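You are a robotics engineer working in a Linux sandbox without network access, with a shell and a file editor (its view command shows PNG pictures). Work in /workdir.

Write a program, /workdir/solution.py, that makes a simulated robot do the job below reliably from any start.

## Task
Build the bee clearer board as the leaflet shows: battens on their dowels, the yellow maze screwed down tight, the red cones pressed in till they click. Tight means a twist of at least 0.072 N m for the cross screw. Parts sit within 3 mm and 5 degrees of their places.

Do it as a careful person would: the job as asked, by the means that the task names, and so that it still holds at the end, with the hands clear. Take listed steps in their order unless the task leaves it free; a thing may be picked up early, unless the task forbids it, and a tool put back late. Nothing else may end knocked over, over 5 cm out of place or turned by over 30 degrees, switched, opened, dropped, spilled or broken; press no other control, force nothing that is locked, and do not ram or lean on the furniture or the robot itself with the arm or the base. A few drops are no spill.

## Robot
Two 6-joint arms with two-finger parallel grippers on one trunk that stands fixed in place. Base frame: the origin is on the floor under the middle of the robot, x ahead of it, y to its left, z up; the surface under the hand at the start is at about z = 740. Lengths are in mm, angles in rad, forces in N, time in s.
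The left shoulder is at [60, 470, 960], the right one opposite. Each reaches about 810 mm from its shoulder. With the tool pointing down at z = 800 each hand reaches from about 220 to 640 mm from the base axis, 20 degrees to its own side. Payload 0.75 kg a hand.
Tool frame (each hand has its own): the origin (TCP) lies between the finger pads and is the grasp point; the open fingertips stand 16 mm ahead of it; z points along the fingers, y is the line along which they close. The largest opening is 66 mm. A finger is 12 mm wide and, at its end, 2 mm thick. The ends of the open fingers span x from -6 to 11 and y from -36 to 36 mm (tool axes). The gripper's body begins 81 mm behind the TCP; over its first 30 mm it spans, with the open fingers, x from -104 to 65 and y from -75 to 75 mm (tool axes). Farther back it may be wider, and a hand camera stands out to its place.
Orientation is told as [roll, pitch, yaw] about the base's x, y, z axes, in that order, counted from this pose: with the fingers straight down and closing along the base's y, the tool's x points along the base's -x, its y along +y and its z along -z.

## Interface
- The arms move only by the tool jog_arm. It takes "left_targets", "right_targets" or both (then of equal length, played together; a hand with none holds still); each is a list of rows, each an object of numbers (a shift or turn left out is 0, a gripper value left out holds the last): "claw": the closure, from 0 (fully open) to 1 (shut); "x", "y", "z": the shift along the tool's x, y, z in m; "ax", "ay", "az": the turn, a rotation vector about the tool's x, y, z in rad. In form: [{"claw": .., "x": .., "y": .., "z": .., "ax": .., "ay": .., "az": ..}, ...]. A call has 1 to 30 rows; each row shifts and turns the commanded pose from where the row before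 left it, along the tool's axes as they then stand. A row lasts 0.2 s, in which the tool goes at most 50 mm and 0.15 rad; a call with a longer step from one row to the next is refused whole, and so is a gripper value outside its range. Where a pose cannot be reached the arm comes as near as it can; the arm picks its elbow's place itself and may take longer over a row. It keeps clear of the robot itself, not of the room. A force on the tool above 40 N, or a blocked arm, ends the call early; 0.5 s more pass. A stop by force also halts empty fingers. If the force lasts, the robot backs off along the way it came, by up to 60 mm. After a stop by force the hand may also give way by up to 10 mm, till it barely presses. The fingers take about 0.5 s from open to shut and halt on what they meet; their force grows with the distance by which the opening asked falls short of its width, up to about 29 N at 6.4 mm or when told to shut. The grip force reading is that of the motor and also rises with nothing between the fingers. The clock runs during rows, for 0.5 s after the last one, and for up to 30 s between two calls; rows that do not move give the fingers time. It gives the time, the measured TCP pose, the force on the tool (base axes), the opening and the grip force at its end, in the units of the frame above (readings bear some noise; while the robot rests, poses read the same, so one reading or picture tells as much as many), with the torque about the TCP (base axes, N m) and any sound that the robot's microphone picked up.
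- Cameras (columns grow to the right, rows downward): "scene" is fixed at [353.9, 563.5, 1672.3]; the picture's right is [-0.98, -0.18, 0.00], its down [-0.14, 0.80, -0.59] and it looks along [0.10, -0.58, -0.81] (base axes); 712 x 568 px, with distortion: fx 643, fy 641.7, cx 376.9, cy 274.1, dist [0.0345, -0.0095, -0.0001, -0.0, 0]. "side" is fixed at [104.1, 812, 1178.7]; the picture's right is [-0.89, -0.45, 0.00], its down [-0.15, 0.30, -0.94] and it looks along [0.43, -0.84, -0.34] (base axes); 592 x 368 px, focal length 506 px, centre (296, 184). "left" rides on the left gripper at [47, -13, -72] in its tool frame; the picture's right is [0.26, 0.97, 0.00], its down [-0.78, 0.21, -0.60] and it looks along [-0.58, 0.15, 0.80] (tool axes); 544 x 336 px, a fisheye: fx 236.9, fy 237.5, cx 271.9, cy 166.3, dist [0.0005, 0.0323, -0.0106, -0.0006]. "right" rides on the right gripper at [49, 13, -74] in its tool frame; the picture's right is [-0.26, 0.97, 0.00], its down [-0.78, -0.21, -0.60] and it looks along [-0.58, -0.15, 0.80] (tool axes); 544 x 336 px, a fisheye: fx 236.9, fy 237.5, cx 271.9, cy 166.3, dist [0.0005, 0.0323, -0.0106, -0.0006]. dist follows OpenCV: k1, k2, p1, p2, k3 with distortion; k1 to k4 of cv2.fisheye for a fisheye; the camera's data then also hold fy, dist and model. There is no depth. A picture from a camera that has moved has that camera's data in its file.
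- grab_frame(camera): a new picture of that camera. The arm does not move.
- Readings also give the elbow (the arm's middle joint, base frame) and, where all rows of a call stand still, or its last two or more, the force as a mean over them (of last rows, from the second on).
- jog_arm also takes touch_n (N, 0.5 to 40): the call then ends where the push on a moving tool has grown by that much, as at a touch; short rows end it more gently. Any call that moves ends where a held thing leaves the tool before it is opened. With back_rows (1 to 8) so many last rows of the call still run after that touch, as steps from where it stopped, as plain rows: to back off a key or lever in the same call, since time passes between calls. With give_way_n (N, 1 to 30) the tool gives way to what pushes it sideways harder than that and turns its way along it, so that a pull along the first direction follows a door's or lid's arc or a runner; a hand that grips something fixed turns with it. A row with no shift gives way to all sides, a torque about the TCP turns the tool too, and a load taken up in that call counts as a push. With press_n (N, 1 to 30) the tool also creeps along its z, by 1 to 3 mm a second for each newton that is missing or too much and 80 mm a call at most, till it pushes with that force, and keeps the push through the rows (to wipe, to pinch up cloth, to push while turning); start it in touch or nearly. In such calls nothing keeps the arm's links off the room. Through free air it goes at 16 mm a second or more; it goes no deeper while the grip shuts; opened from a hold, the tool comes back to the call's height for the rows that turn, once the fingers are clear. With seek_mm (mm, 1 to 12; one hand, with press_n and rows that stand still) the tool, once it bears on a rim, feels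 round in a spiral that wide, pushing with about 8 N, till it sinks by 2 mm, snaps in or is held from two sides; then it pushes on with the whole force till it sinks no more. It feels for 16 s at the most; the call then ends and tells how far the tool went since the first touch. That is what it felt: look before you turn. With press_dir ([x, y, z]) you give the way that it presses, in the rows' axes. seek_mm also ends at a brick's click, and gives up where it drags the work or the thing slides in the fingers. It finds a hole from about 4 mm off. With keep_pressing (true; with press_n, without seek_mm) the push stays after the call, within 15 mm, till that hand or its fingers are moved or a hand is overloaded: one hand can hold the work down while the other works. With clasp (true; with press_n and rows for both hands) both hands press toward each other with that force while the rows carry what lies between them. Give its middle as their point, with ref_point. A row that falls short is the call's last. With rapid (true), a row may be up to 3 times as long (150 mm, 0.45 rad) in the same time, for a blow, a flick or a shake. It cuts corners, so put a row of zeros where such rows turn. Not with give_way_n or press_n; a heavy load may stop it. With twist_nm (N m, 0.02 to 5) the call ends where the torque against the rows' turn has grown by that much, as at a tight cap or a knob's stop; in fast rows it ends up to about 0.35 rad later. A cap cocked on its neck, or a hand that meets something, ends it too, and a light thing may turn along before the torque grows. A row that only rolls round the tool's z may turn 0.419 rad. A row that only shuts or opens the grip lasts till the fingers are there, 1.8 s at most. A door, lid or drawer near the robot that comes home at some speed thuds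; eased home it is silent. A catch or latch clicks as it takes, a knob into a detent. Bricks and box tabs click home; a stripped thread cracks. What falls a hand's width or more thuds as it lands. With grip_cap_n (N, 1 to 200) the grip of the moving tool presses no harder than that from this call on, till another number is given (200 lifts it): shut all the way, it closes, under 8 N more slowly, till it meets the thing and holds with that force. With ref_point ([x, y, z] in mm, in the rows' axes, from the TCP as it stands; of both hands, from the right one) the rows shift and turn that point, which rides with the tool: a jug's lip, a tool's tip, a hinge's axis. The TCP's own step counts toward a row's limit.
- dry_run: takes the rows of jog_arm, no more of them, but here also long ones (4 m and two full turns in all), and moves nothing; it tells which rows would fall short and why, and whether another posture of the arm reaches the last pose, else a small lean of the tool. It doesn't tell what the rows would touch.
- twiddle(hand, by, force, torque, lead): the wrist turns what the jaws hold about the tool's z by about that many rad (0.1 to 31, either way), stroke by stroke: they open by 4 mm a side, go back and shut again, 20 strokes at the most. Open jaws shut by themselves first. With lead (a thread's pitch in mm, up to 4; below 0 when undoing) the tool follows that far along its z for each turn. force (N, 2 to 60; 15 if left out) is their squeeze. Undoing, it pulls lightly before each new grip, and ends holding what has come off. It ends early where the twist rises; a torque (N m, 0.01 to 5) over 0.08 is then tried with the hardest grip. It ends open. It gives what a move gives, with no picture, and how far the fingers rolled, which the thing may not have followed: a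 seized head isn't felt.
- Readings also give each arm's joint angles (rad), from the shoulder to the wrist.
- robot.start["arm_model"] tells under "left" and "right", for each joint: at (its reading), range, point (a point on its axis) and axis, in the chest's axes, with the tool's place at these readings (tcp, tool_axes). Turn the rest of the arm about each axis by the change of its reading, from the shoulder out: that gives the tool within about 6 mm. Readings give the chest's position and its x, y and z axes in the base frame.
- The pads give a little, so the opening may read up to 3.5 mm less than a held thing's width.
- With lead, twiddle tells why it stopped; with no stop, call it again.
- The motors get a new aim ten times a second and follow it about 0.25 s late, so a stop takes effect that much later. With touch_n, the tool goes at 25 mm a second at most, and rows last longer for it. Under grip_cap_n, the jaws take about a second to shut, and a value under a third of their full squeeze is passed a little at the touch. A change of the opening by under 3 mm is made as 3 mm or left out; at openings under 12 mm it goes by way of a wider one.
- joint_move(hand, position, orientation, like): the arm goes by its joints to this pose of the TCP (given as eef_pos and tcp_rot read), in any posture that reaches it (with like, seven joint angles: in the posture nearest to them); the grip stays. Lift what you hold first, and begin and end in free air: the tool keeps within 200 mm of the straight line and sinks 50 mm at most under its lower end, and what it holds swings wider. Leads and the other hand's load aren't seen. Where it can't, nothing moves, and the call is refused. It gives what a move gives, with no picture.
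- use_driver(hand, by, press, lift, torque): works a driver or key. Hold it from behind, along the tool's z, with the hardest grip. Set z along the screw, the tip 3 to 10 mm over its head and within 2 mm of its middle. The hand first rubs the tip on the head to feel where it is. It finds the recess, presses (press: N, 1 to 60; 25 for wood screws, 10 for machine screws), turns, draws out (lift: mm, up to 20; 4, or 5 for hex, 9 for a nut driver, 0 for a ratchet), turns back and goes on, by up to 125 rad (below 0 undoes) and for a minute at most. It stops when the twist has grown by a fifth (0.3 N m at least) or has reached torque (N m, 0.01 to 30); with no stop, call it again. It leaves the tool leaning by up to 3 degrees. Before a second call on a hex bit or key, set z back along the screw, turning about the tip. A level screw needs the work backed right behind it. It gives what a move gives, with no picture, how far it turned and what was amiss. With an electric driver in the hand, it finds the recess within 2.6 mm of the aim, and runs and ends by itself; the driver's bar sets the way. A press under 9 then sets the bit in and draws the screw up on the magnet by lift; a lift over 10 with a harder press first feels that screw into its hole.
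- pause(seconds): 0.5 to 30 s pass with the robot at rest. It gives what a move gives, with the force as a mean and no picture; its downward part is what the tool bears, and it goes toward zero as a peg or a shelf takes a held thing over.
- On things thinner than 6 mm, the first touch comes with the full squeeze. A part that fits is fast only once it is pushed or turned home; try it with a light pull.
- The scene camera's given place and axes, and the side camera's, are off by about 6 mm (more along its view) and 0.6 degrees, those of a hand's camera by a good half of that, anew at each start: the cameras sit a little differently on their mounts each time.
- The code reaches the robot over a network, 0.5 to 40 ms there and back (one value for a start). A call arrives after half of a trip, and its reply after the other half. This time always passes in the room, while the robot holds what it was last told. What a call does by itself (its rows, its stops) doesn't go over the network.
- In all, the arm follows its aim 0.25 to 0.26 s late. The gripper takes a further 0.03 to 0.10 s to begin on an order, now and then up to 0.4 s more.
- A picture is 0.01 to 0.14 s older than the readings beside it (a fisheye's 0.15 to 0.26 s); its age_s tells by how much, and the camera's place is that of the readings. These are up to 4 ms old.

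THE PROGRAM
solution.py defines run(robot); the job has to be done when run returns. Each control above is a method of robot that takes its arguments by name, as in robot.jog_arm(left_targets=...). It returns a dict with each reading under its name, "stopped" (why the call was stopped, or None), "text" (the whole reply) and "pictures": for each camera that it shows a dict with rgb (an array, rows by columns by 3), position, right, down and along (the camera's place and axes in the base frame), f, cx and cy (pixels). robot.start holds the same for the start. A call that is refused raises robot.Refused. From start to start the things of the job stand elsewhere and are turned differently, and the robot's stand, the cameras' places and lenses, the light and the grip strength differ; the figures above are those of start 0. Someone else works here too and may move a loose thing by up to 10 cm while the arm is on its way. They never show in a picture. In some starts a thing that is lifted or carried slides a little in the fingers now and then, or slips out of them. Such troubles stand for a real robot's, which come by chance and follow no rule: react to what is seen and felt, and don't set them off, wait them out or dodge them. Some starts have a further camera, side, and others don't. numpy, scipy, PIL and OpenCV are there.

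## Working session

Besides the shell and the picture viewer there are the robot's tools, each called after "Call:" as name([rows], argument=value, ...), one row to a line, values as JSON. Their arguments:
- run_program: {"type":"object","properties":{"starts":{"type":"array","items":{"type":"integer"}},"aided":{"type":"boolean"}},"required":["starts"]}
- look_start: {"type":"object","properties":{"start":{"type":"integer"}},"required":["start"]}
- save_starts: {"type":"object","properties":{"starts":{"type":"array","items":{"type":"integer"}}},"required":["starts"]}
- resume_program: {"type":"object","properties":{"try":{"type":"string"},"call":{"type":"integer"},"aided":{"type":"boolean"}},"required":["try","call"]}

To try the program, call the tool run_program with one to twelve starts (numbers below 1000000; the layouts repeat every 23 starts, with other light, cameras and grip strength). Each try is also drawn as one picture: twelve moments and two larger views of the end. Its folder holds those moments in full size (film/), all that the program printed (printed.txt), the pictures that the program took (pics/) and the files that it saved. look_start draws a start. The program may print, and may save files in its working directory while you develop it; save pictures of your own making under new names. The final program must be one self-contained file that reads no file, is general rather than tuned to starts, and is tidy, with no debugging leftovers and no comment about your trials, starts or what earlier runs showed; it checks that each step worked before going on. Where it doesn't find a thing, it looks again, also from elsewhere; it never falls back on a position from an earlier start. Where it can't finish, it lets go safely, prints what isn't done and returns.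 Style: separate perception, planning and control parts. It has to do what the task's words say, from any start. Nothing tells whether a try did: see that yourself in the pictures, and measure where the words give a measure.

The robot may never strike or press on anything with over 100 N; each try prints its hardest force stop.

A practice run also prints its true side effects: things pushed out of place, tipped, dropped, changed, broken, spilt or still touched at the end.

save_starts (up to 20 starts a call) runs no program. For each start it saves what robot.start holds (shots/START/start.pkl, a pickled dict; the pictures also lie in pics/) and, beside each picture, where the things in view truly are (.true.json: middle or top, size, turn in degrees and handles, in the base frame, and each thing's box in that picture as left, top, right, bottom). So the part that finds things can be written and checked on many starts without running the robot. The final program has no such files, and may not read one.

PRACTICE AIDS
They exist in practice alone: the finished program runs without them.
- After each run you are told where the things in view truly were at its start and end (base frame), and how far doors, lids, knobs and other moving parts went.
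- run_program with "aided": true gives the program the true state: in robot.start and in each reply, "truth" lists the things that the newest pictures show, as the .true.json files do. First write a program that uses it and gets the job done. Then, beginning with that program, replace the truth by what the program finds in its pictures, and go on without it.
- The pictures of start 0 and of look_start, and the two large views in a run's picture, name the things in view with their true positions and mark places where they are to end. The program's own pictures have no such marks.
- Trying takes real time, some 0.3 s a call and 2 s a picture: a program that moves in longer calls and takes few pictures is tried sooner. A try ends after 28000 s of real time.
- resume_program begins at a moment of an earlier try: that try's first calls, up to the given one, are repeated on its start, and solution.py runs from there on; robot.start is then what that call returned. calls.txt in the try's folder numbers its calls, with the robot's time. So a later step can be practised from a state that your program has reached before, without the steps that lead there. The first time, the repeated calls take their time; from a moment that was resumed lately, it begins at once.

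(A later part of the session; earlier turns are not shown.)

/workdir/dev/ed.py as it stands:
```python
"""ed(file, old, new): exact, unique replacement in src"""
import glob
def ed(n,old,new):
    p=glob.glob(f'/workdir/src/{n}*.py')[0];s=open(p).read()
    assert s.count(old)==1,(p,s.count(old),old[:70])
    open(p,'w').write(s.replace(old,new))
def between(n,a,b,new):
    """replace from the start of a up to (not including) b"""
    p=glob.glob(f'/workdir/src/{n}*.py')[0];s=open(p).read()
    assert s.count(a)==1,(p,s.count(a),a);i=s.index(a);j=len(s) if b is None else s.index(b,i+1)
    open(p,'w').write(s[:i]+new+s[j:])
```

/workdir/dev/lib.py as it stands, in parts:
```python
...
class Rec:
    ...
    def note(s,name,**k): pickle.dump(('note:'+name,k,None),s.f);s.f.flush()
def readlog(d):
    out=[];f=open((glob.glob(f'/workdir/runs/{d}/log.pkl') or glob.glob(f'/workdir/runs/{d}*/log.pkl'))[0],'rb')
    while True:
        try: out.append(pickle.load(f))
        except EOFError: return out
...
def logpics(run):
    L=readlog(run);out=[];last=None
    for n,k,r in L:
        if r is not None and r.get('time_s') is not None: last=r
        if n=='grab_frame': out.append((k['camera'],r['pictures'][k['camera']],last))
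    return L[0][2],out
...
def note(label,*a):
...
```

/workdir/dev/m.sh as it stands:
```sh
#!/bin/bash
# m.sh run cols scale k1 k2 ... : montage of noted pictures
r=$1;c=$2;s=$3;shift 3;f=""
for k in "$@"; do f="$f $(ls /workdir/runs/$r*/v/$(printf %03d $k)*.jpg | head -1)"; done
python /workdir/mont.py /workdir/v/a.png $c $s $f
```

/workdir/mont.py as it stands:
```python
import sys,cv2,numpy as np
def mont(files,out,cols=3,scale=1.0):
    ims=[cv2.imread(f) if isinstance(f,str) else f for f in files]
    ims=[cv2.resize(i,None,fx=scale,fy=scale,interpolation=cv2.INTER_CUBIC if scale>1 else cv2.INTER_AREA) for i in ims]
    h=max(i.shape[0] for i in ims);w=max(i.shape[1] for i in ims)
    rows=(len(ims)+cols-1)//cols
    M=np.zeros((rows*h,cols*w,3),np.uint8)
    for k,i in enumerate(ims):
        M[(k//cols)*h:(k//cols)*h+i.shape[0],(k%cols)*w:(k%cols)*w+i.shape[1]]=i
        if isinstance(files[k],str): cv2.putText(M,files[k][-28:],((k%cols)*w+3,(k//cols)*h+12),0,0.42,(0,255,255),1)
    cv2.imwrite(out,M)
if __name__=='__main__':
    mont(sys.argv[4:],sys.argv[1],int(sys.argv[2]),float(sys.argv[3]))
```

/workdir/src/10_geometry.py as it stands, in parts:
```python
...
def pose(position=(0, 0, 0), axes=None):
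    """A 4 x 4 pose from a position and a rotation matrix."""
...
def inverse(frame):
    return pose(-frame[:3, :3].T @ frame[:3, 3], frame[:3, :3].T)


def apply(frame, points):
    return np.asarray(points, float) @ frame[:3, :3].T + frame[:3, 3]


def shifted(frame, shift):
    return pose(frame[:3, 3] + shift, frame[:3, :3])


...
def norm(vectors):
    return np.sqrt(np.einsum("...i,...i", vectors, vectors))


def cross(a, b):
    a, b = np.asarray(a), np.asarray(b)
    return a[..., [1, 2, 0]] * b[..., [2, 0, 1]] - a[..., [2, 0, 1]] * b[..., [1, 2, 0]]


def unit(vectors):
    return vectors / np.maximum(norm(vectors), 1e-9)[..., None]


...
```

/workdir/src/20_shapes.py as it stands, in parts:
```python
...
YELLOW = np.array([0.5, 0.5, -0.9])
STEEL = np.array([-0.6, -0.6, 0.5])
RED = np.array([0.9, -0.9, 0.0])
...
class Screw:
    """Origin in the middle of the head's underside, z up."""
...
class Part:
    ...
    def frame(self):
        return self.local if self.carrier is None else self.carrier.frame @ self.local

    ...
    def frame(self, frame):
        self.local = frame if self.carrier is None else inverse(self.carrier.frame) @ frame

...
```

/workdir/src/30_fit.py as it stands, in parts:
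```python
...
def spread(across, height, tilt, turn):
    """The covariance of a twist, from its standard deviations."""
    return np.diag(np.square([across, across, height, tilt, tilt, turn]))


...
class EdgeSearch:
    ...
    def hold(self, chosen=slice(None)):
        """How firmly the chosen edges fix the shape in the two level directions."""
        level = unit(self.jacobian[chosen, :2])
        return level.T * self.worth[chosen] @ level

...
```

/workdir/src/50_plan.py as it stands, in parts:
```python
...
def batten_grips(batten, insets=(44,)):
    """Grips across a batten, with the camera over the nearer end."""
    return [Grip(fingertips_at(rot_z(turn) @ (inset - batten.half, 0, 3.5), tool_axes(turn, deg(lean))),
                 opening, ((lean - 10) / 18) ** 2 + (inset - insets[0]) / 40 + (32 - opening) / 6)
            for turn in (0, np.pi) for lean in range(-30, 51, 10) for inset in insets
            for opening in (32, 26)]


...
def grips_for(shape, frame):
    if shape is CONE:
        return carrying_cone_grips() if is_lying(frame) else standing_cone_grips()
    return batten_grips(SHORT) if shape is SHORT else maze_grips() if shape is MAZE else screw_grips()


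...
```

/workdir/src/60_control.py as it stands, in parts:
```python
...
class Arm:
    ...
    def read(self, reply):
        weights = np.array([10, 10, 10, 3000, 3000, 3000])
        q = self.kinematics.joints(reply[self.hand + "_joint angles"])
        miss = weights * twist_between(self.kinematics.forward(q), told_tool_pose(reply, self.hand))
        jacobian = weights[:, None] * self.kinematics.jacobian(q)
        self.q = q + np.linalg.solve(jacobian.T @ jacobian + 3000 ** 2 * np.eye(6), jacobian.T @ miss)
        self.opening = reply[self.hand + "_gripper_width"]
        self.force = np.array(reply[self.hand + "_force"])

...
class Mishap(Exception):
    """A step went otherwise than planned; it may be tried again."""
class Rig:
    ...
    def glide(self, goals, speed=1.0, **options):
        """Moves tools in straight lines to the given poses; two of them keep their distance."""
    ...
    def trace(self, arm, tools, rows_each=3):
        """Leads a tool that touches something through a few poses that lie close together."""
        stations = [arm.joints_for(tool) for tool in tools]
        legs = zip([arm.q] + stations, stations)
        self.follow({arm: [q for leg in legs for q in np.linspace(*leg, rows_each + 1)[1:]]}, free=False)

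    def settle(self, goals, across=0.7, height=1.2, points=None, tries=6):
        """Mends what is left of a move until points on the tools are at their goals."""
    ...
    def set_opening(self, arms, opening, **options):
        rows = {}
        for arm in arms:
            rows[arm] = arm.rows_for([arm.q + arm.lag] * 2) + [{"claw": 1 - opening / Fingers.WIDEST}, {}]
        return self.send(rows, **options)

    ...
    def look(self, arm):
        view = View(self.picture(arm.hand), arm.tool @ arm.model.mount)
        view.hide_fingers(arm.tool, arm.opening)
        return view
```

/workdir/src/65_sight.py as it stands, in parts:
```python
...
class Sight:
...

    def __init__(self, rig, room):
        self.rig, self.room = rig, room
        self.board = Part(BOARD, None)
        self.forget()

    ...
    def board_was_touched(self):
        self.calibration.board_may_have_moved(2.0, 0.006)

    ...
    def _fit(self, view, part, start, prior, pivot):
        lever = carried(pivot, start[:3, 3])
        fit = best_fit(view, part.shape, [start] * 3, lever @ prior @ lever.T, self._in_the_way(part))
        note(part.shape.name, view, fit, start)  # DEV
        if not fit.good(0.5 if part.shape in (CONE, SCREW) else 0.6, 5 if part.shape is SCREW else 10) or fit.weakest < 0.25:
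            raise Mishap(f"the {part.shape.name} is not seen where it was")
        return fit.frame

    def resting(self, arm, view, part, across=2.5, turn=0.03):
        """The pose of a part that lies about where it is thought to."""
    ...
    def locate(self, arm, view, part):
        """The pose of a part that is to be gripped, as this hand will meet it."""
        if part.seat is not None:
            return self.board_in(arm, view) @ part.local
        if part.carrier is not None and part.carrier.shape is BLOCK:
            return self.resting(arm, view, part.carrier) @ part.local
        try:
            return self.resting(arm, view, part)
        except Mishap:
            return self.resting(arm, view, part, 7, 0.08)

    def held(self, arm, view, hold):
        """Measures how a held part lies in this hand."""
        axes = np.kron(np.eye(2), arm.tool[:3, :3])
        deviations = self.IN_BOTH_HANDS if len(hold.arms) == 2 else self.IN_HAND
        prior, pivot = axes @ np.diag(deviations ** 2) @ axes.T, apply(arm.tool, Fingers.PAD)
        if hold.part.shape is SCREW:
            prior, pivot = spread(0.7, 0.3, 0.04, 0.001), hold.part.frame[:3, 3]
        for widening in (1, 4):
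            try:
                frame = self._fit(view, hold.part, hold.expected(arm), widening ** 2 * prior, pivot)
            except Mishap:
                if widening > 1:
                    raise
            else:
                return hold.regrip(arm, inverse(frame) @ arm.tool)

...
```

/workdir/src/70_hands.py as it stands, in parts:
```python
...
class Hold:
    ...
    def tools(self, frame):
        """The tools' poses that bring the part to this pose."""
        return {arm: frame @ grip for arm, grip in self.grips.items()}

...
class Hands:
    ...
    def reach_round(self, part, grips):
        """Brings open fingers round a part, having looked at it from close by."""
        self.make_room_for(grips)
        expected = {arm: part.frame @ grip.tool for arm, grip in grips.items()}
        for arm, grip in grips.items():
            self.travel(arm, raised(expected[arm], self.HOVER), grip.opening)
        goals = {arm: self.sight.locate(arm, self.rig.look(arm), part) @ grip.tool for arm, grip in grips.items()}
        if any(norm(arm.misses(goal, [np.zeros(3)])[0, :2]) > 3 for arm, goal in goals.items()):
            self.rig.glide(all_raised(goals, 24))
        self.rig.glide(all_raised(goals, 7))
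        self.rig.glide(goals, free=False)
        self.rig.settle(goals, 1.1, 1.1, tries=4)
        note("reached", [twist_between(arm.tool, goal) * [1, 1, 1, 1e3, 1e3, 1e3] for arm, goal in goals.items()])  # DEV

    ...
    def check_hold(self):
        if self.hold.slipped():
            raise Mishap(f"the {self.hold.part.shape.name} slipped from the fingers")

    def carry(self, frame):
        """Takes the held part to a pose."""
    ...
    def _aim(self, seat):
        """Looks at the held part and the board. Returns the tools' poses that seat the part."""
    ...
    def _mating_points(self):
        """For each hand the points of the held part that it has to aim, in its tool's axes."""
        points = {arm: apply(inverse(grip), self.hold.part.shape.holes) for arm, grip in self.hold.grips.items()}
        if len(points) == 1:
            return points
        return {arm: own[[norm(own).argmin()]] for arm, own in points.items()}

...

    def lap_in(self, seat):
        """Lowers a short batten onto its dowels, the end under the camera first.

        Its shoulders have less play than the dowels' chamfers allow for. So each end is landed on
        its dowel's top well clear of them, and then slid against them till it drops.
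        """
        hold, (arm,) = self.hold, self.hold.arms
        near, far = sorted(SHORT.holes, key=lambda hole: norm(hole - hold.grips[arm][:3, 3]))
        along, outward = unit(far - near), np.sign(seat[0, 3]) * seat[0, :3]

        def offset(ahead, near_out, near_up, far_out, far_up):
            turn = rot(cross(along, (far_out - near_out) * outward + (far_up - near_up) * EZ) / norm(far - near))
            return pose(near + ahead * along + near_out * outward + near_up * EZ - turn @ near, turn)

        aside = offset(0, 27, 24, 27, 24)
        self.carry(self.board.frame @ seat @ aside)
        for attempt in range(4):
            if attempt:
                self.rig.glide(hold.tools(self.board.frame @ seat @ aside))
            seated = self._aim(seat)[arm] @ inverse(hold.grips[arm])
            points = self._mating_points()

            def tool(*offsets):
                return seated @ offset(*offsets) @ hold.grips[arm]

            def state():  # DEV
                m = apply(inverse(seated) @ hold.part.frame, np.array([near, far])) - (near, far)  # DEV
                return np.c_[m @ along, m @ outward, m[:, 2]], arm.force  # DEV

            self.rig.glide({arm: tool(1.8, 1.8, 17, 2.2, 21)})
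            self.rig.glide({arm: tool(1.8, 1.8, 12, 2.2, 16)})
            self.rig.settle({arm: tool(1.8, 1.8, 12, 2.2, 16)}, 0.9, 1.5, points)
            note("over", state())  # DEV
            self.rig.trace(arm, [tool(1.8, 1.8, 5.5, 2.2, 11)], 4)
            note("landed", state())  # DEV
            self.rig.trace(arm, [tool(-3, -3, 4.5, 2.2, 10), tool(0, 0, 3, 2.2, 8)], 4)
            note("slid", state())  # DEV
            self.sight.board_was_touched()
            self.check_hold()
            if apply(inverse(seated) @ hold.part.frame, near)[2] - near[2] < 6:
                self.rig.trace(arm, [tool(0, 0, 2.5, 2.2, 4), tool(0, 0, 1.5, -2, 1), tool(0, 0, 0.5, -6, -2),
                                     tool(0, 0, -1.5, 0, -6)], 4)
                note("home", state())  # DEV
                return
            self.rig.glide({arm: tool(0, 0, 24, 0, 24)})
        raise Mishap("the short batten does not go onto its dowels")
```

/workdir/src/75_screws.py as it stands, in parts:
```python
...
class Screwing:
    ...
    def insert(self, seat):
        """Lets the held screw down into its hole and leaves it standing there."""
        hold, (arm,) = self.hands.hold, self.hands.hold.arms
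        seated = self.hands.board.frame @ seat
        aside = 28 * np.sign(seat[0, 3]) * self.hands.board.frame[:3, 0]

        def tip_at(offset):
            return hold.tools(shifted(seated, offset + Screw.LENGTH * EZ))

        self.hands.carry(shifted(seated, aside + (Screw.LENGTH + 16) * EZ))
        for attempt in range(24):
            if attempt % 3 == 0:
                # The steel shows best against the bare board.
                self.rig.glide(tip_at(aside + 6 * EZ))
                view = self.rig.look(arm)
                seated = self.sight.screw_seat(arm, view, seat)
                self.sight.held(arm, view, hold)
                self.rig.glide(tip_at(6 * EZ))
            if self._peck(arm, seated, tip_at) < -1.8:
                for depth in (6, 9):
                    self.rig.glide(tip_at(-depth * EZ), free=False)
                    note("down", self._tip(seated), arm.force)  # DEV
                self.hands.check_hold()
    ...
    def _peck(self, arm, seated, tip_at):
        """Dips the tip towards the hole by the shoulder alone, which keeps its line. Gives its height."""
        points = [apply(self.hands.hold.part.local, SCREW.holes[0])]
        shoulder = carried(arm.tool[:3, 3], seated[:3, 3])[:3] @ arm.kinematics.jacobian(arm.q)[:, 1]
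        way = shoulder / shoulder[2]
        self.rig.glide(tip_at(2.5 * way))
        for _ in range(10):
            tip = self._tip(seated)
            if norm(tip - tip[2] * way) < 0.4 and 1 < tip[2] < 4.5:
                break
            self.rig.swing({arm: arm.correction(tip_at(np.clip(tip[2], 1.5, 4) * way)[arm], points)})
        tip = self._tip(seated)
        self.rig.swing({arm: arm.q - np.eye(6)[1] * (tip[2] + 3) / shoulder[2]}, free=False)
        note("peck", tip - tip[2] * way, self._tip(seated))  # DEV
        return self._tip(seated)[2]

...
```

```bash
cd /workdir; cat > dev/l.sh <<'E'
#!/bin/bash
# l.sh run from to [exclude regex]
awk -v a=$2 -v b=$3 '{n=substr($1,2)+0; if(n>=a&&n<=b) print}' /workdir/runs/$1/log.txt | grep -Ev "^\[[0-9]*\] (travel|find |two|stock${4:+|$4})" | cut -c1-170
E
chmod +x dev/l.sh; for s in 0 3 4; do echo == $s; grep -E "WORK|MISH|sits|END|HEARD" runs/036_start$s/log.txt | cut -c1-80 | tr '\n' ' '; echo; done; dev/l.sh 036_start4 128 215
```

```text
== 0
[41] WORK near long batten (403.6 -124.7 740.6) [71] sits long batten (0.1) [74] sits long batten (0.3) [113] WORK far long batten (355.7 -115.6 749.0) [141] sits long batten (0.5) [144] sits long batten (0.3) [145] WORK left short batten (582.1 186.0 738.9) [164] sits short batten (1.1 6.9) [166] sits short batten (0.5 4.4) [168] sits short batten (1.2 6.8) [168] MISHAP the short batten does not sit on its seat [195] sits short batten (0.8 6.9) [197] sits short batten (1.9 3.7) [199] sits short batten (0.8 6.8) [201] sits short batten (6.9 0.9) [203] sits short batten (3.7 1.9) [205] sits short batten (6.7 1.0) [206] WORK left short batten (404.0 135.3 753.2) [223] sits short batten (0.5 0.0) [224] WORK right short batten (655.5 293.1 740.2) [241] WORK right short batten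 (353.0 -94.0 749.0) [278] sits short batten (0.1 0.2) [279] WORK maze (556.3 -448.3 740.4) [306] sits maze (0.3 0.0) [307] WORK right screw (666.0 -463.2 759.6) [523] MISHAP the screw does not go into its hole [528] END t=742 cpu=66 wall=675 
== 3
[42] WORK near long batten (403.9 -127.8 739.0) [72] sits long batten (0.3) [75] sits long batten (0.2) [138] WORK far long batten (355.1 -35.1 749.0) [152] MISHAP the long batten is not seen where it was [187] WORK far long batten (366.9 -68.8 749.5) [211] sits long batten (0.4) [214] sits long batten (0.2) [215] WORK left short batten (550.5 322.1 739.6) [261] MISHAP the short batten does not go onto its dowels [271] END t=451 cpu=56 wall=405 
== 4
[41] WORK near long batten (411.3 -121.5 739.0) [75] sits long batten (0.1) [78] sits long batten (0.0) [116] WORK far long batten (361.6 -103.5 749.0) [148] sits long batten (0.2) [151] sits long batten (0.4) [152] WORK left short batten (534.6 207.1 739.9) [198] MISHAP the short batten does not go onto its dowels [231] WORK left short batten (534.8 207.4 739.3) [272] MISHAP the short batten does not go onto its dowels [282] END t=420 cpu=48 wall=388 
[131] long batten #43 0.96 129 w0.95 (0.0 1.2 0.6 0.7 -11.9 -0.4)
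[131] board #44 0.98 86 w0.96 (-0.1 -0.1 0.6 -1.0 1.6 -0.0)
[132] long batten #45 0.99 94 w0.94 (0.2 -0.0 0.8 -2.2 -14.5 0.5)
[132] board #46 0.71 97 w0.59 (-0.0 0.0 0.6 1.0 0.2 -0.0)
[134] long batten #47 0.96 127 w0.95 (-0.4 0.0 -0.5 2.8 -3.8 -2.1)
[134] board #48 0.98 75 w0.96 (-0.3 0.0 0.2 -0.6 1.6 -0.3)
[135] long batten #49 1.00 95 w0.98 (0.2 -0.0 0.0 -1.0 -3.0 -0.7)
[135] board #50 0.70 95 w0.56 (-0.1 0.0 0.9 1.7 0.6 0.5)
[141] over (0.6 0.1 -20.3) (-0.0 -0.3 -20.2)
[142] down (-0.2 -0.2 -8.5) (-0.5 -0.9 -11.5) (-2.3 1.3 0.0) (-1.7 0.5 2.7)
[143] home (-1.7 -0.1 -0.0) (-0.8 -0.3 0.4) (-1.7 -0.7 6.7) (0.3 1.5 1.6)
[148] board #51 0.93 156 w0.87 (0.1 0.1 -1.2 0.8 -0.2 0.2)
[148] long batten #52 0.99 60 w0.86 (-0.1 -0.0 0.0 0.2 -1.0 0.6)
[148] sits long batten (0.2)
[151] board #53 0.98 178 w0.96 (-0.3 -0.1 0.2 -0.9 1.9 0.3)
[151] long batten #54 0.99 60 w0.88 (0.3 0.1 -0.0 2.0 -0.1 -1.4)
[151] sits long batten (0.4)
[152] CK t=232 cpu=30 wall=219
[152] WORK left short batten (534.6 207.1 739.9)
[152] fit left 0.00 10.01
[155] short batten #55 0.99 137 w0.93 (-0.2 0.5 -0.2 -0.4 1.7 -1.2)
[158] reached (0.3 0.9 -0.7 4.7 -0.3 -2.5)
[159] shut 18.70 32.80
[162] short batten #56 0.96 116 w0.89 (0.7 0.0 -0.3 3.9 -1.8 0.2)
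[162] board #57 0.94 109 w0.87 (-0.2 -0.1 -0.6 1.1 1.0 -0.4)
[168] over (1.1 1.4 11.9 1.1 1.6 15.9) (-0.8 1.4 -0.7)
[169] landed (3.0 0.0 7.7 2.9 0.1 14.5) (-1.7 1.0 4.8)
[170] slid (3.1 -0.9 7.4 2.9 3.0 14.1) (-3.1 2.7 11.3)
[173] short batten #58 0.96 113 w0.86 (-0.4 0.0 -1.8 5.1 32.1 0.1)
[173] board #59 0.94 109 w0.87 (-0.0 0.0 -0.3 0.9 1.0 0.1)
[178] over (1.3 1.4 13.0 1.3 2.0 17.4) (-0.4 0.9 0.3)
[179] landed (2.1 1.1 7.6 2.1 1.1 13.2) (-1.1 -0.1 5.4)
[180] slid (2.2 -0.8 7.1 2.0 3.0 13.2) (-1.8 1.7 13.2)
[183] short batten #60 0.96 111 w0.86 (-0.3 -0.0 -1.5 -1.1 26.6 -0.6)
[183] board #61 0.94 108 w0.87 (-0.1 0.1 -0.6 1.2 0.7 -0.1)
[185] over (2.1 1.6 12.2 2.1 2.8 15.7) (-1.9 3.2 0.6)
[186] landed (3.3 -0.9 8.4 3.3 -1.0 13.6) (-0.8 0.0 6.3)
[187] slid (3.9 -1.2 7.3 3.8 1.4 13.5) (-2.3 2.7 13.3)
[190] short batten #62 0.95 107 w0.86 (-0.2 -0.1 -1.3 -0.4 24.4 -1.5)
[190] board #63 0.92 106 w0.85 (-0.0 -0.0 -0.0 0.3 0.2 -0.0)
[195] over (2.0 1.7 12.4 1.9 2.2 16.9) (-0.9 0.2 -0.6)
[196] landed (4.1 -0.6 8.4 3.9 0.1 15.1) (0.3 -0.5 4.9)
[197] slid (3.9 -0.8 7.0 3.7 3.3 13.7) (-1.9 1.5 13.0)
[198] MISHAP the short batten does not go onto its dowels
[201] short batten #64 0.93 101 w0.83 (-0.3 -0.1 -1.7 -7.8 29.1 -0.2)
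[203] put (1.3 -0.6 0.8 0.2 -4.9 -1.5)
[208] CK t=306 cpu=33 wall=285
[211] board #65 0.99 160 w0.98 (0.4 0.1 0.3 0.3 -1.7 0.0)
[213] board #66 0.98 154 w0.93 (0.1 0.0 -0.3 -0.2 -0.8 -0.1)
[215] board #67 0.99 258 w0.98 (0.3 0.5 0.2 1.1 0.2 2.1)
```

```bash
cd /workdir && dev/l.sh 036_start0 279 530 | cut -c1-100 | head -70; dev/l.sh 036_start3 138 153
```

```text
[279] CK t=453 cpu=56 wall=410
[279] WORK maze (556.3 -448.3 740.4)
[279] fit right 0.00 0.04
[281] maze #107 0.99 151 w0.97 (0.2 -0.1 0.2 -1.5 3.6 -0.1)
[284] reached (0.6 0.0 -0.8 3.9 1.1 -2.5)
[285] shut 54.90 28.80
[288] maze #108 1.00 144 w0.99 (0.2 1.4 -0.8 2.5 8.4 -1.3)
[288] board #109 0.87 227 w0.84 (0.1 -0.0 0.2 -0.3 2.1 0.0)
[290] maze #110 1.00 144 w0.99 (0.0 -0.1 -0.0 1.2 -2.1 0.1)
[290] board #111 0.86 216 w0.84 (0.1 0.0 0.0 0.2 2.0 0.1)
[294] over (-0.0 0.2 -10.9 0.2 0.2 -10.5)
[295] down (-0.8 -1.1 -7.5 -0.2 -1.1 -7.7) (-4.3 -4.7 15.3)
[296] circled (-1.1 -1.6 -7.3 -0.6 -1.6 -7.8) (-4.5 -4.1 14.8)
[299] maze #112 1.00 143 w0.99 (-0.0 -0.1 0.2 -13.3 2.4 2.6)
[299] board #113 0.96 238 w0.91 (-0.1 -0.1 0.6 -1.1 2.9 -0.1)
[300] over (0.0 0.1 -8.7 0.0 0.1 -8.5)
[301] down (0.1 -0.6 -2.8 -0.2 -0.6 -3.0) (0.5 -0.1 2.1)
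[302] home (-0.1 -1.1 0.3 0.0 -1.1 -0.2) (-3.8 -3.9 1.9)
[306] board #114 0.96 404 w0.95 (-0.0 -0.2 0.3 -2.2 0.1 -0.4)
[306] maze #115 0.91 100 w0.86 (0.3 0.0 -0.5 -0.1 -2.3 2.3)
[306] sits maze (0.3 0.0)
[307] CK t=496 cpu=59 wall=448
[307] WORK right screw (666.0 -463.2 759.6)
[307] fit right 0.77 11.94
[309] screw block #116 1.00 76 w0.97 (1.5 4.5 1.2 -3.0 -0.9 1.9)
[314] reached (-0.3 -0.4 -0.3 -0.9 2.3 2.2)
[315] shut 8.10 28.70
[319] board #117 0.99 241 w0.98 (-0.1 0.1 0.5 1.5 1.1 0.3)
[319] maze #118 1.00 59 w0.98 (-0.0 -0.1 0.0 0.1 -1.5 1.7)
[319] screw #119 0.40 11 w0.35 (-0.3 -0.3 0.0 3.0 -36.4 -0.0)
[319] screw #120 0.74 15 w0.63 (-1.0 -1.4 -0.1 -360.1 -269.3 -0.1)
[332] peck (-0.2 0.6 0.0) (0.0 -0.5 -0.9)
[345] peck (0.4 -0.3 0.0) (-0.2 -0.3 -1.0)
[351] peck (0.3 0.0 0.0) (-1.1 -1.3 -1.3)
[354] board #121 0.94 258 w0.86 (0.1 0.1 0.6 3.2 -2.3 -0.0)
[354] maze #122 0.93 81 w0.88 (0.3 0.1 0.3 0.7 0.5 -5.7)
[354] screw #123 0.91 13 w0.65 (1.2 0.5 -0.1 -21.0 -3.0 0.1)
[361] peck (-0.2 0.3 0.0) (-0.7 -0.3 -1.5)
[367] peck (-0.4 0.0 0.0) (-0.3 -0.5 -0.4)
[380] peck (0.2 0.4 0.0) (0.9 0.4 -1.4)
[383] board #124 0.94 259 w0.90 (0.1 0.1 0.4 2.5 -2.2 0.0)
[383] maze #125 0.93 80 w0.88 (0.3 0.1 0.3 0.8 0.4 -5.7)
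[383] screw #126 0.86 13 w0.59 (0.1 0.1 -0.0 -6.3 10.3 0.0)
[386] peck (-0.2 0.3 0.0) (-0.9 -0.0 -1.6)
[390] peck (0.0 -0.4 0.0) (0.3 0.8 -1.0)
[395] peck (0.2 -0.0 0.0) (-1.3 -0.8 -1.3)
[398] board #127 0.95 260 w0.90 (0.1 0.1 0.0 1.8 -2.1 -0.0)
[398] maze #128 0.94 83 w0.91 (0.3 0.1 -0.2 -0.4 0.2 -6.0)
[398] screw #129 0.86 13 w0.59 (-0.0 -0.0 -0.0 -5.8 8.4 0.0)
[402] peck (-0.1 0.0 0.0) (1.3 0.2 -0.8)
[406] peck (-0.3 0.2 0.0) (0.1 0.0 -1.1)
[412] peck (-0.2 0.3 0.0) (0.3 -0.5 0.2)
[415] board #130 0.96 266 w0.93 (0.1 0.1 0.1 2.0 -2.0 0.1)
[415] maze #131 0.96 84 w0.91 (0.2 0.1 0.0 0.3 0.3 -4.1)
[415] screw #132 0.91 13 w0.66 (-0.0 -0.0 -0.0 -16.8 16.4 0.0)
[420] peck (0.3 0.1 0.0) (-0.9 -0.6 -1.4)
[433] peck (-0.5 0.2 0.0) (-0.3 -0.0 -1.3)
[438] peck (0.2 0.2 0.0) (-0.9 -0.3 -1.3)
[441] board #133 0.95 262 w0.88 (0.1 0.1 0.2 1.5 -1.1 0.0)
[441] maze #134 0.94 82 w0.91 (0.3 0.0 0.1 -0.3 0.1 -6.1)
[441] screw #135 0.82 12 w0.64 (-0.1 0.0 -0.0 -4.7 0.1 -0.0)
[448] peck (-0.3 -0.2 0.0) (-1.7 -1.0 -1.6)
[451] peck (-0.2 -0.3 0.0) (-0.1 -0.4 -1.7)
[464] peck (-0.8 -0.7 0.0) (-0.3 0.0 -1.7)
[467] board #136 0.96 269 w0.91 (0.0 0.1 0.3 1.3 -0.5 -0.0)
[467] maze #137 0.97 87 w0.95 (0.2 0.1 0.2 0.1 0.1 -5.4)
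[467] screw #138 0.83 13 w0.75 (-0.0 0.0 -0.0 -4.8 6.4 -0.0)
[480] peck (1.2 0.7 0.0) (1.2 -0.6 -1.7)
[483] peck (0.1 -0.4 0.0) (-0.0 -0.9 -1.7)
[496] peck (0.8 -1.4 0.0) (0.4 -2.3 -1.7)
[138] CK t=239 cpu=34 wall=221
[138] WORK far long batten (355.1 -35.1 749.0)
[141] long batten #46 0.99 156 w0.97 (12.6 -4.0 -2.0 5.1 -3.4 -5.2)
[142] long batten #47 0.83 120 w0.12 (13.1 7.7 -2.0 -3.1 -4.4 -6.4)
[142] long batten #48 0.82 55 w0.34 (12.3 7.2 -0.0 0.1 -0.8 -5.0)
[145] reached (-0.3 0.3 0.1 0.4 0.4 1.3) (-0.5 -0.8 -0.3 -3.4 -1.3 1.3)
[146] shut 19.20 19.20 22.40 22.20
[151] long batten #49 0.97 124 w0.96 (-0.4 0.7 1.0 2.6 -13.4 -2.1)
[151] board #50 0.90 81 w0.86 (-0.2 -0.1 0.3 -0.6 1.2 -0.0)
[152] long batten #51 0.67 84 w0.00 (-0.1 -0.0 0.4 3.2 -15.8 1.4)
[152] long batten #52 0.67 81 w0.00 (-0.2 0.2 2.7 10.0 -39.4 1.7)
[152] MISHAP the long batten is not seen where it was
```

```bash
cd /workdir && python - <<'E'
import cv2,glob
from mont import mont
f=lambda r,k:cv2.imread(glob.glob(f'runs/{r}/v/{k:03d}*.jpg')[0])
ims=[cv2.resize(f('036_start0',k)[90:210,180:374],(544,336),interpolation=cv2.INTER_CUBIC) for k in (119,120,123)]+[f('036_start3',k) for k in (46,48,51)]
mont(ims,'v/a.png',3,0.9)
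E
```

```text
(no output)
```

View /workdir/v/a.png

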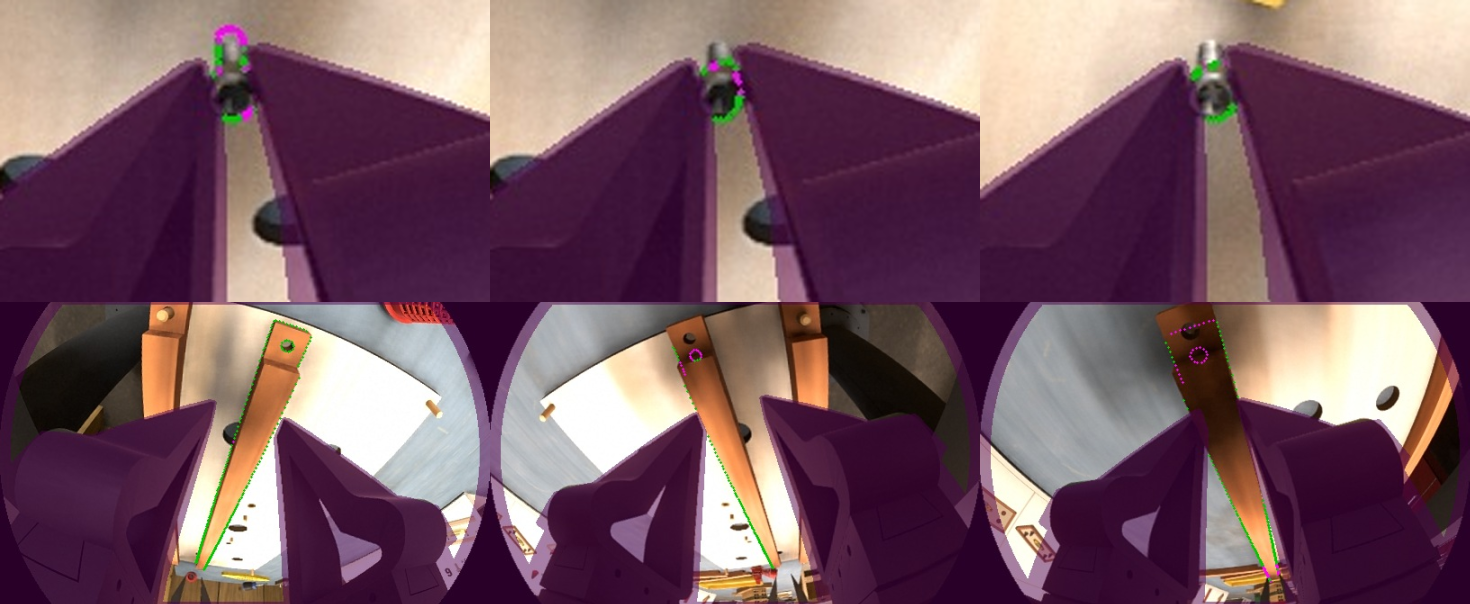

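```bash
cd /workdir && dev/l.sh 036_start0 497 530 | cut -c1-100 | tail -8; cat > dev/s6.py <<'E'
from lib import *
import glob
ims=[]
for r in sorted(glob.glob('runs/0*_start*')):
    r=r[5:]
    if not (10<=int(r[:3])<=14 or 25<=int(r[:3])<=27 or int(r[:3])==36): continue
    try: st,P=logpics(r)
    except Exception: continue
    P=[p for p in P if p[0] in HANDS and p[2] and 6<p[2][p[0]+'_gripper_width']<10]
    print(r,len(P),end='; ')
    for c,p,rep in P[:3]:
        im=p['rgb'][88:140,236:288,::-1] if c=='right' else p['rgb'][88:140,256:308,::-1]
        im=cv2.resize(np.ascontiguousarray(im),None,fx=4,fy=4,interpolation=cv2.INTER_CUBIC);cv2.putText(im,r[:3],(2,12),0,0.45,(0,0,255));ims.append(im)
mont(ims,'v/a.png',6)
E
python dev/s6.py
```

```text
[516] down (1.4 0.7 -2.1) (-0.2 -1.8 7.9)
[517] down (3.3 1.3 -2.8) (2.0 -0.9 9.6)
[520] peck (-0.2 -0.1 0.0) (-1.3 -1.0 -2.5)
[521] down (-0.3 0.3 -2.8) (-0.2 -1.2 6.4)
[522] down (0.3 1.2 -2.9) (-2.1 -2.5 9.7)
[523] MISHAP the screw does not go into its hole
[528] CK t=742 cpu=66 wall=675
[528] END t=742 cpu=66 wall=675
010_start0 9; 011_start0 2; 012_start0 8; 013_start0 0; 014_start0 0; 025_start0 0; 026_start0 0; 027_start0 0; 036_start0 8; 036_start3 0; 036_start4 0; 
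```

View /workdir/v/a.png

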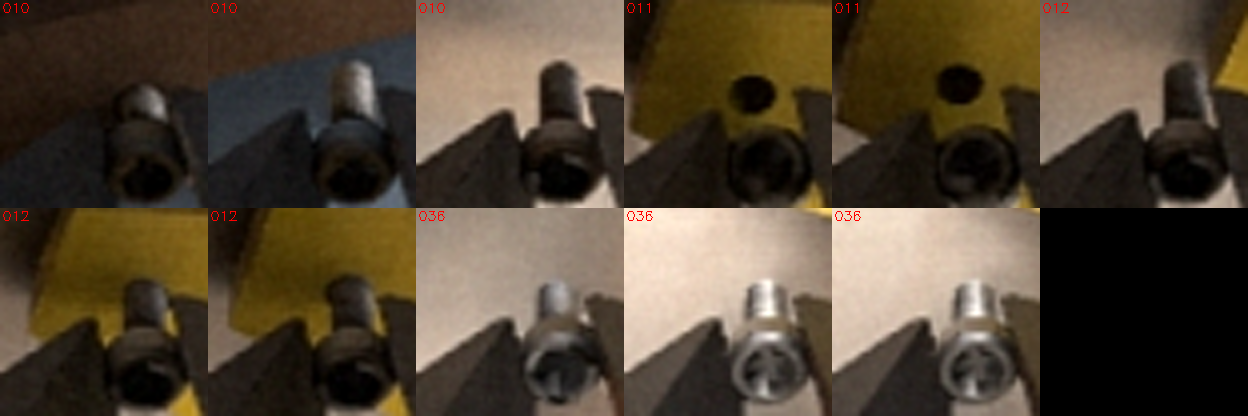

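```bash
cd /workdir/dev && python - <<'E'
from ed import *
between('70','    def lap_in(self',None,'''    def lap_in(self, seat):
        """Lays a short batten in between the long ones, and nudges it along till it drops on its dowels.

        Its shoulders have less play than a hand can aim for. So it is first brought in a little
        inside its seat, where the long battens stand at full height and guide the shoulders.
        """
        hold, (arm,) = self.hold, self.hold.arms
        camera = hold.grips[arm] @ arm.model.mount
        near, far = sorted(SHORT.holes, key=lambda hole: norm(hole - camera[:3, 3]))
        along, outward = unit(far - near), np.sign(seat[0, 3]) * seat[0, :3]

        def offset(ahead, out, near_up, far_up):
            turn = rot(cross(along, (far_up - near_up) * EZ) / norm(far - near))
            return pose(near + ahead * along + out * outward + near_up * EZ - turn @ near, turn)

        def tool(*offsets):
            return seated @ offset(*offsets) @ hold.grips[arm]

        def state():  # DEV
            m = apply(inverse(seated) @ arm.tool @ inverse(hold.grips[arm]), np.array([near, far])) - (near, far)  # DEV
            return np.c_[m @ along, m @ outward, m[:, 2]], arm.force  # DEV

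        for attempt in range(4):
            self.carry(self.board.frame @ seat @ offset(0, 27, 28, 28))
            seated = self._aim(seat)[arm] @ inverse(hold.grips[arm])
            self.rig.trace(arm, [tool(3.5, -5, 27, 33), tool(3.5, -5, 22, 31)])
            self.rig.settle({arm: tool(3.5, -5, 22, 31)}, 1.2, 1.5, self._mating_points(), 3)
            note("over", state())  # DEV
            self.rig.trace(arm, [tool(3.5, -5, 13, 23), tool(-3, -5, 13, 23), tool(-3, -5, 11, 11), tool(-1.5, -5, 8, 7)], 4)
            note("landed", state())  # DEV
            self.sight.board_was_touched()
            self.check_hold()
            if (apply(inverse(seated) @ hold.part.frame, SHORT.holes) - SHORT.holes)[:, 2].max() < 12.5:
                self.rig.set_opening([arm], SHORT.WIDTH + 4)
                self.rig.trace(arm, [tool(0, out, up, up) for out, up in
                                     ((-3, 8), (1, 7), (4.5, 6), (0, 5), (-4.5, 4), (0, 3), (5.5, 3), (0, 2), (-4, 2), (0, 1))], 4)
                note("home", state())  # DEV
                return
            self.rig.glide({arm: tool(0, -5, 28, 28)})
        raise Mishap("the short batten does not go between the long ones")
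''')
ed('50','''    return batten_grips(SHORT) if''','''    return batten_grips(SHORT, (98, 72, 44)) if''')
ed('50','''((lean - 10) / 18) ** 2 + (inset - insets[0]) / 40''','''((lean - 10) / 18) ** 2 + abs(inset - insets[0]) / 40''')
ed('70','''        goals = {arm: self.sight.locate(arm, self.rig.look(arm), part) @ grip.tool for arm, grip in grips.items()}
''','''        goals = {arm: self.sight.locate(arm, self.rig.look(arm), part) @ grip.tool for arm, grip in grips.items()}
''')
between('65','        try:\n            return self.resting(arm, view, part)','    def held','''        try:
            part.frame = self.resting(arm, view, part)
        except Mishap:
            part.frame = self.resting(arm, view, part, 7, 0.08)
        return part.frame

''')
ed('65','fit.weakest < 0.25:','fit.weakest < 0.4:')
ed('20','STEEL = np.array([-0.6, -0.6, 0.5])','STEEL = np.array([-0.4, -0.45, 0.9])')
ed('75','''        aside = 28 * np.sign(seat[0, 3]) * self.hands.board.frame[:3, 0]

        def tip_at(offset):
            return hold.tools(shifted(seated, offset + Screw.LENGTH * EZ))

        self.hands.carry(shifted(seated, aside + (Screw.LENGTH + 16) * EZ))
''','''
        def tip_at(offset):
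            return hold.tools(shifted(seated, offset + Screw.LENGTH * EZ))

        # The shiny tip shows by its colour against the plain yellow between the maze's holes.
        sight = (tip_at(0)[arm] @ arm.model.mount)[:3, 3] - seated[:3, 3]
        aside = 5 * EZ + 7 * sight * (1, 1, 0) / sight[2] - 13.5 * np.sign(seat[0, 3]) * self.hands.board.frame[:3, 0]
        self.hands.carry(shifted(seated, aside + (Screw.LENGTH + 12) * EZ))
''')
ed('75','''                # The steel shows best against the bare board.
                self.rig.glide(tip_at(aside + 6 * EZ))
''','''                self.rig.glide(tip_at(aside))
''')
ed('75','for _ in range(10):','for _ in range(5):')
ed('65','''        if hold.part.shape is SCREW:
            prior, pivot = spread(0.7, 0.3, 0.04, 0.001), hold.part.frame[:3, 3]
        for widening in (1, 4):
''','''        if hold.part.shape is SCREW:
            pivot = hold.part.frame[:3, 3]
        for widening in (1, 2 if hold.part.shape is SCREW else 4):
''')
ed('65','''        deviations = self.IN_BOTH_HANDS if len(hold.arms) == 2 else self.IN_HAND
''','''        deviations = (self.BY_THE_HEAD if hold.part.shape is SCREW else
                      self.IN_BOTH_HANDS if len(hold.arms) == 2 else self.IN_HAND)
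''')
ed('65','''
    def __init__(self, rig, room):''','''    BY_THE_HEAD = np.array([0.7, 0.4, 0.3, 0.015, 0.035, 0.001])

    def __init__(self, rig, room):''')
E
cd ..; grep CK runs/036_start0/log.txt | cut -d' ' -f1 | tr '\n' ' '; grep CK runs/036_start4/log.txt | cut -d' ' -f1| tr '\n' ' '; grep CK runs/036_start3/log.txt | cut -d' ' -f1| tr '\n' ' '
```

```text
[0] [41] [75] [97] [113] [145] [170] [206] [224] [241] [279] [307] [528] [0] [41] [79] [98] [116] [152] [208] [231] [282] [0] [42] [76] [90] [104] [124] [138] [163] [187] [215] [271] 
```

Call:
resume_program(try="runs/036_start4", call=152)

```text
start 4: the program ran to its end; ended at 543 s after 181 calls; force stops 0; side effects: none; picture: runs/037_start4/film.png
truly, at the start (base frame, mm): clearer board middle [580.0, -128.0, 753.0], turned -97.0 degrees; long batten middle [339.0, -73.0, 749.0], turned -87.0 degrees; short batten middle [533.0, 211.0, 749.0], turned 16.0 degrees; long batten middle [411.0, -119.0, 749.0], turned -91.0 degrees; short batten middle [342.0, 356.0, 749.0], turned -91.0 degrees; escape maze middle [548.0, -462.0, 745.0], turned -3.0 degrees; escape cone middle [616.0, 329.0, 752.0], turned 141.0 degrees; escape cone middle [491.0, 317.0, 752.0], turned -115.0 degrees; escape cone middle [392.0, -426.0, 752.0], turned 5.0 degrees; escape cone middle [355.0, -545.0, 752.0], turned -149.0 degrees; cross screw middle [667.0, -458.0, 754.0], turned -90.0 degrees; cross screw middle [667.0, -502.0, 754.0], turned -90.0 degrees
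truly, at the end (base frame, mm): clearer board middle [406.0, -102.0, 753.0], turned -91.0 degrees; long batten middle [501.0, -103.0, 758.0], turned -91.0 degrees; short batten middle [410.0, 148.0, 758.0], turned -1.0 degrees; long batten middle [311.0, -100.0, 758.0], turned -91.0 degrees; short batten middle [401.0, -351.0, 758.0], turned 179.0 degrees; escape maze middle [406.0, -102.0, 754.0], turned 89.0 degrees; escape cone middle [616.0, 329.0, 752.0], turned 141.0 degrees; escape cone middle [491.0, 317.0, 752.0], turned -115.0 degrees; escape cone middle [392.0, -426.0, 752.0], turned 5.0 degrees; escape cone middle [355.0, -545.0, 752.0], turned -149.0 degrees; cross screw middle [405.0, -172.0, 758.0], turned 51.0 degrees; cross screw middle [673.0, -502.0, 762.0], turned -90.0 degrees; wing nut middle [476.0, 635.0, 862.0], turned -30.0 degrees; scrap tray middle [545.0, 450.0, 751.0], turned -90.0 degrees; stubby screwdriver middle [565.0, -542.0, 756.0], turned -19.0 degrees; roof board middle [505.0, 685.0, 845.0], turned -30.0 degrees
Mishap: the screw is not seen where it was.
Mishap: no screw is to be found.
stopped
```

```bash
cd /workdir && dev/l.sh 037_start4 152 400 "board|CK" | cut -c1-110 | head -80
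```

```text
[152] WORK left short batten (534.6 207.1 739.9)
[152] fit left 0.00 10.01
[155] short batten #1 1.00 108 w0.94 (-1.8 1.6 -1.2 3.8 -0.6 -1.5)
[159] reached (-0.2 0.5 0.7 0.4 3.4 -0.8)
[160] shut 18.70 32.50
[163] short batten #2 1.00 73 w0.95 (0.5 0.0 0.6 -3.2 7.8 -0.3)
[167] over (2.7 -5.8 22.6 2.5 -7.2 30.3) (0.9 -1.2 -0.9)
[168] landed (-0.5 -3.1 8.7 -0.5 -2.7 8.4) (-4.0 3.4 2.1)
[171] home (2.9 -0.4 3.9 2.9 -0.5 4.4) (2.5 -4.7 -2.3)
[175] short batten #5 1.00 122 w0.95 (0.2 0.0 -0.0 2.2 1.5 0.1)
[175] sits short batten (0.0 0.2)
[176] WORK right short batten (342.5 354.3 740.4)
[176] shift short batten left 4.26 (365.0 -73.0 749.0) 0.00
[178] short batten #6 1.00 95 w0.94 (-0.2 0.4 -0.5 -0.3 -0.2 -2.5)
[183] reached (0.6 -0.3 0.4 -2.3 -6.4 -7.7)
[184] shut 18.70 32.50
[187] short batten #7 1.00 66 w0.95 (0.0 -0.8 0.4 -8.2 -7.0 -3.3)
[189] put (0.9 0.1 0.3 0.8 -2.3 2.6)
[191] WORK right short batten (365.0 -73.0 749.0)
[191] fit right 0.31 0.00
[194] short batten #8 1.00 120 w0.94 (1.8 3.3 -1.7 -2.7 -4.8 9.3)
[197] reached (-0.4 0.4 0.3 -1.4 -0.5 -1.2)
[198] shut 18.70 32.90
[201] short batten #9 0.98 69 w0.93 (-0.4 -0.1 1.1 24.7 -0.3 1.4)
[203] over (3.2 -4.5 22.4 3.0 -5.6 31.6) (2.2 1.1 -2.0)
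[204] landed (-2.4 -4.8 8.9 -2.4 -4.4 7.5) (-4.9 -1.2 2.5)
[207] home (-0.6 1.0 1.3 -0.6 -0.2 0.6) (1.2 0.8 1.9)
[211] short batten #12 0.96 130 w0.81 (-0.1 -0.1 0.2 -27.8 2.6 0.9)
[211] sits short batten (0.2 0.2)
[212] WORK maze (546.2 -463.5 740.5)
[212] fit right 1.11 10.10
[214] maze #13 1.00 161 w0.98 (-0.0 -0.3 0.4 -2.1 6.9 0.0)
[216] reached (0.1 -0.0 0.5 0.2 -2.1 -0.2)
[217] shut 54.70 32.70
[221] maze #14 0.81 125 w0.67 (0.2 0.7 -1.0 0.2 9.6 1.0)
[223] maze #16 0.83 128 w0.73 (-0.0 0.0 0.1 1.2 2.5 0.2)
[227] over (0.2 -0.5 -9.6 0.2 -0.5 -10.0)
[228] down (-0.6 -0.8 -0.2 -0.7 -0.8 -0.1) (-3.6 -4.1 1.2)
[229] home (-0.7 -1.2 0.9 -0.7 -1.2 0.8) (0.2 1.6 5.1)
[233] maze #19 0.84 87 w0.79 (0.4 0.0 -0.6 -4.4 -0.3 0.5)
[233] sits maze (0.3 0.1)
[234] WORK right screw (665.6 -461.9 759.1)
[234] fit right 0.72 11.91
[236] screw block #20 1.00 71 w0.97 (1.2 1.9 0.2 -2.8 0.4 -1.5)
[239] reached (0.1 0.0 0.3 -1.5 1.8 1.9)
[240] shut 7.90 32.90
[245] maze #22 0.66 51 w0.56 (-0.3 -0.2 -0.7 -1.9 0.1 4.2)
[245] screw #23 0.99 18 w0.92 (-1.1 0.8 0.5 3.6 20.5 1.6)
[249] peck (-0.2 -0.0 0.0) (0.3 -0.8 -0.5)
[257] peck (-0.1 -0.1 0.0) (-0.0 -0.6 -0.4)
[265] peck (-0.2 -0.8 0.0) (-0.2 -0.7 -0.5)
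[268] maze #25 0.69 55 w0.60 (-0.3 -0.0 -0.4 -1.0 -0.3 1.2)
[268] screw #26 0.99 19 w0.93 (0.1 0.1 0.0 -1.9 4.4 0.7)
[274] peck (0.2 -0.2 0.0) (0.5 0.0 -0.4)
[280] peck (-0.1 0.4 0.0) (-0.6 -0.1 -2.1)
[281] down (0.7 1.5 -4.1) (-0.1 0.8 1.8)
[282] down (0.6 1.3 -7.1) (0.7 2.0 1.6)
[283] in #27
[285] WORK left screw (665.6 -505.9 759.1)
[285] fit right 0.76 11.91
[287] screw block #28 0.89 67 w0.54 (1.8 2.5 -0.6 -0.2 0.9 -3.1)
[294] reached (1.8 0.5 1.7 6.7 -7.5 -2.1)
[295] shut 7.90 33.20
[300] maze #30 0.79 104 w0.74 (0.4 -0.2 -0.7 -1.1 0.0 1.8)
[300] screw #31 0.00 0 w0.00 (0.1 0.0 0.0 0.3 -0.3 0.1)
[300] screw #32 0.19 3 w0.04 (1.8 0.7 0.5 5.2 -4.9 1.2)
[300] MISHAP the screw is not seen where it was
[304] screw #33 0.00 0 w0.00 (0.0 0.0 0.0 0.0 0.0 0.0)
[304] screw #34 0.04 0 w0.00 (-1.8 -0.3 -0.5 0.9 -10.5 0.0)
[331] MISHAP no screw is to be found
[333] END t=543 cpu=28 wall=230
```

```bash
cd /workdir && dev/m.sh 037_start4 3 0.9 23 28 31 33 14 22; python - <<'E'
import sys;sys.path.insert(0,'dev')
from lib import *
L=readlog('037_start4')
for n in range(286-152,307-152):
    k,a,r=L[n]
    if k=='jog_arm': print(n+152,np.array(r['right_eef_pos']),r['right_gripper_width'],np.array(r['right_force']),r['stopped'],np.array(r['right_joint angles'])[1:4])
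E
```

```text
286 [ 663.1 -505.5  809.8] 19.8 [-9.1  1.4  0.7] None [0.94 0.   0.92]
288 [ 668.8 -503.3  800.8] 19.8 [-6.4  1.5  0.9] None [0.96 0.   0.91]
289 [ 668.5 -507.1  783.7] 19.8 [1.8 0.1 1.8] None [0.99 0.   0.92]
290 [ 667.7 -505.5  775. ] 19.8 [-0.8  0.7  2. ] None [1.   0.   0.92]
291 [ 665.9 -506.   774.2] 19.8 [-3.7  1.5  0.1] None [1.   0.   0.92]
292 [ 668.2 -506.4  774.7] 19.8 [ 4.6 -0.3  0.2] None [1.   0.   0.92]
293 [ 668.  -506.4  773.9] 19.8 [ 6.5 -1.3 -1. ] None [1.   0.   0.92]
294 [ 665.1 -507.   773. ] 19.8 [ 0.   0.9 -0.2] None [1.   0.   0.92]
295 [ 664.3 -506.7  773.1] 7.9 [-2.7  0.8 -0.1] None [1.   0.   0.92]
296 [ 660.8 -506.1  797.4] 7.9 [ 0.2 -0.5 -2.4] None [0.96 0.   0.91]
297 [405.4 -45.6 820.6] 7.9 [0.  0.4 2. ] None [0.73 0.   1.28]
298 [404.  -47.3 815.5] 7.9 [-0.5 -0.3  1. ] None [0.74 0.   1.28]
299 [401.3 -47.9 798. ] 7.9 [-3.6 -5.9  2.4] None [0.78 0.   1.27]
301 [399.9 -48.6 818.9] 7.9 [-0.7  0.8 -3.8] None [0.74 0.   1.25]
302 [ 667.  -507.1  810.7] 7.9 [-10.    0.3   1.5] None [0.93 0.   0.94]
303 [ 664.5 -506.9  796. ] 7.9 [-8.   1.1  1. ] None [0.96 0.   0.93]
305 [ 670.1 -507.3  780.7] 7.9 [-7.1  0.2 12.2] None [0.98 0.   0.94]
306 [ 670.6 -507.2  780.6] 7.9 [-3.  -0.8 10.9] None [0.98 0.   0.93]
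```

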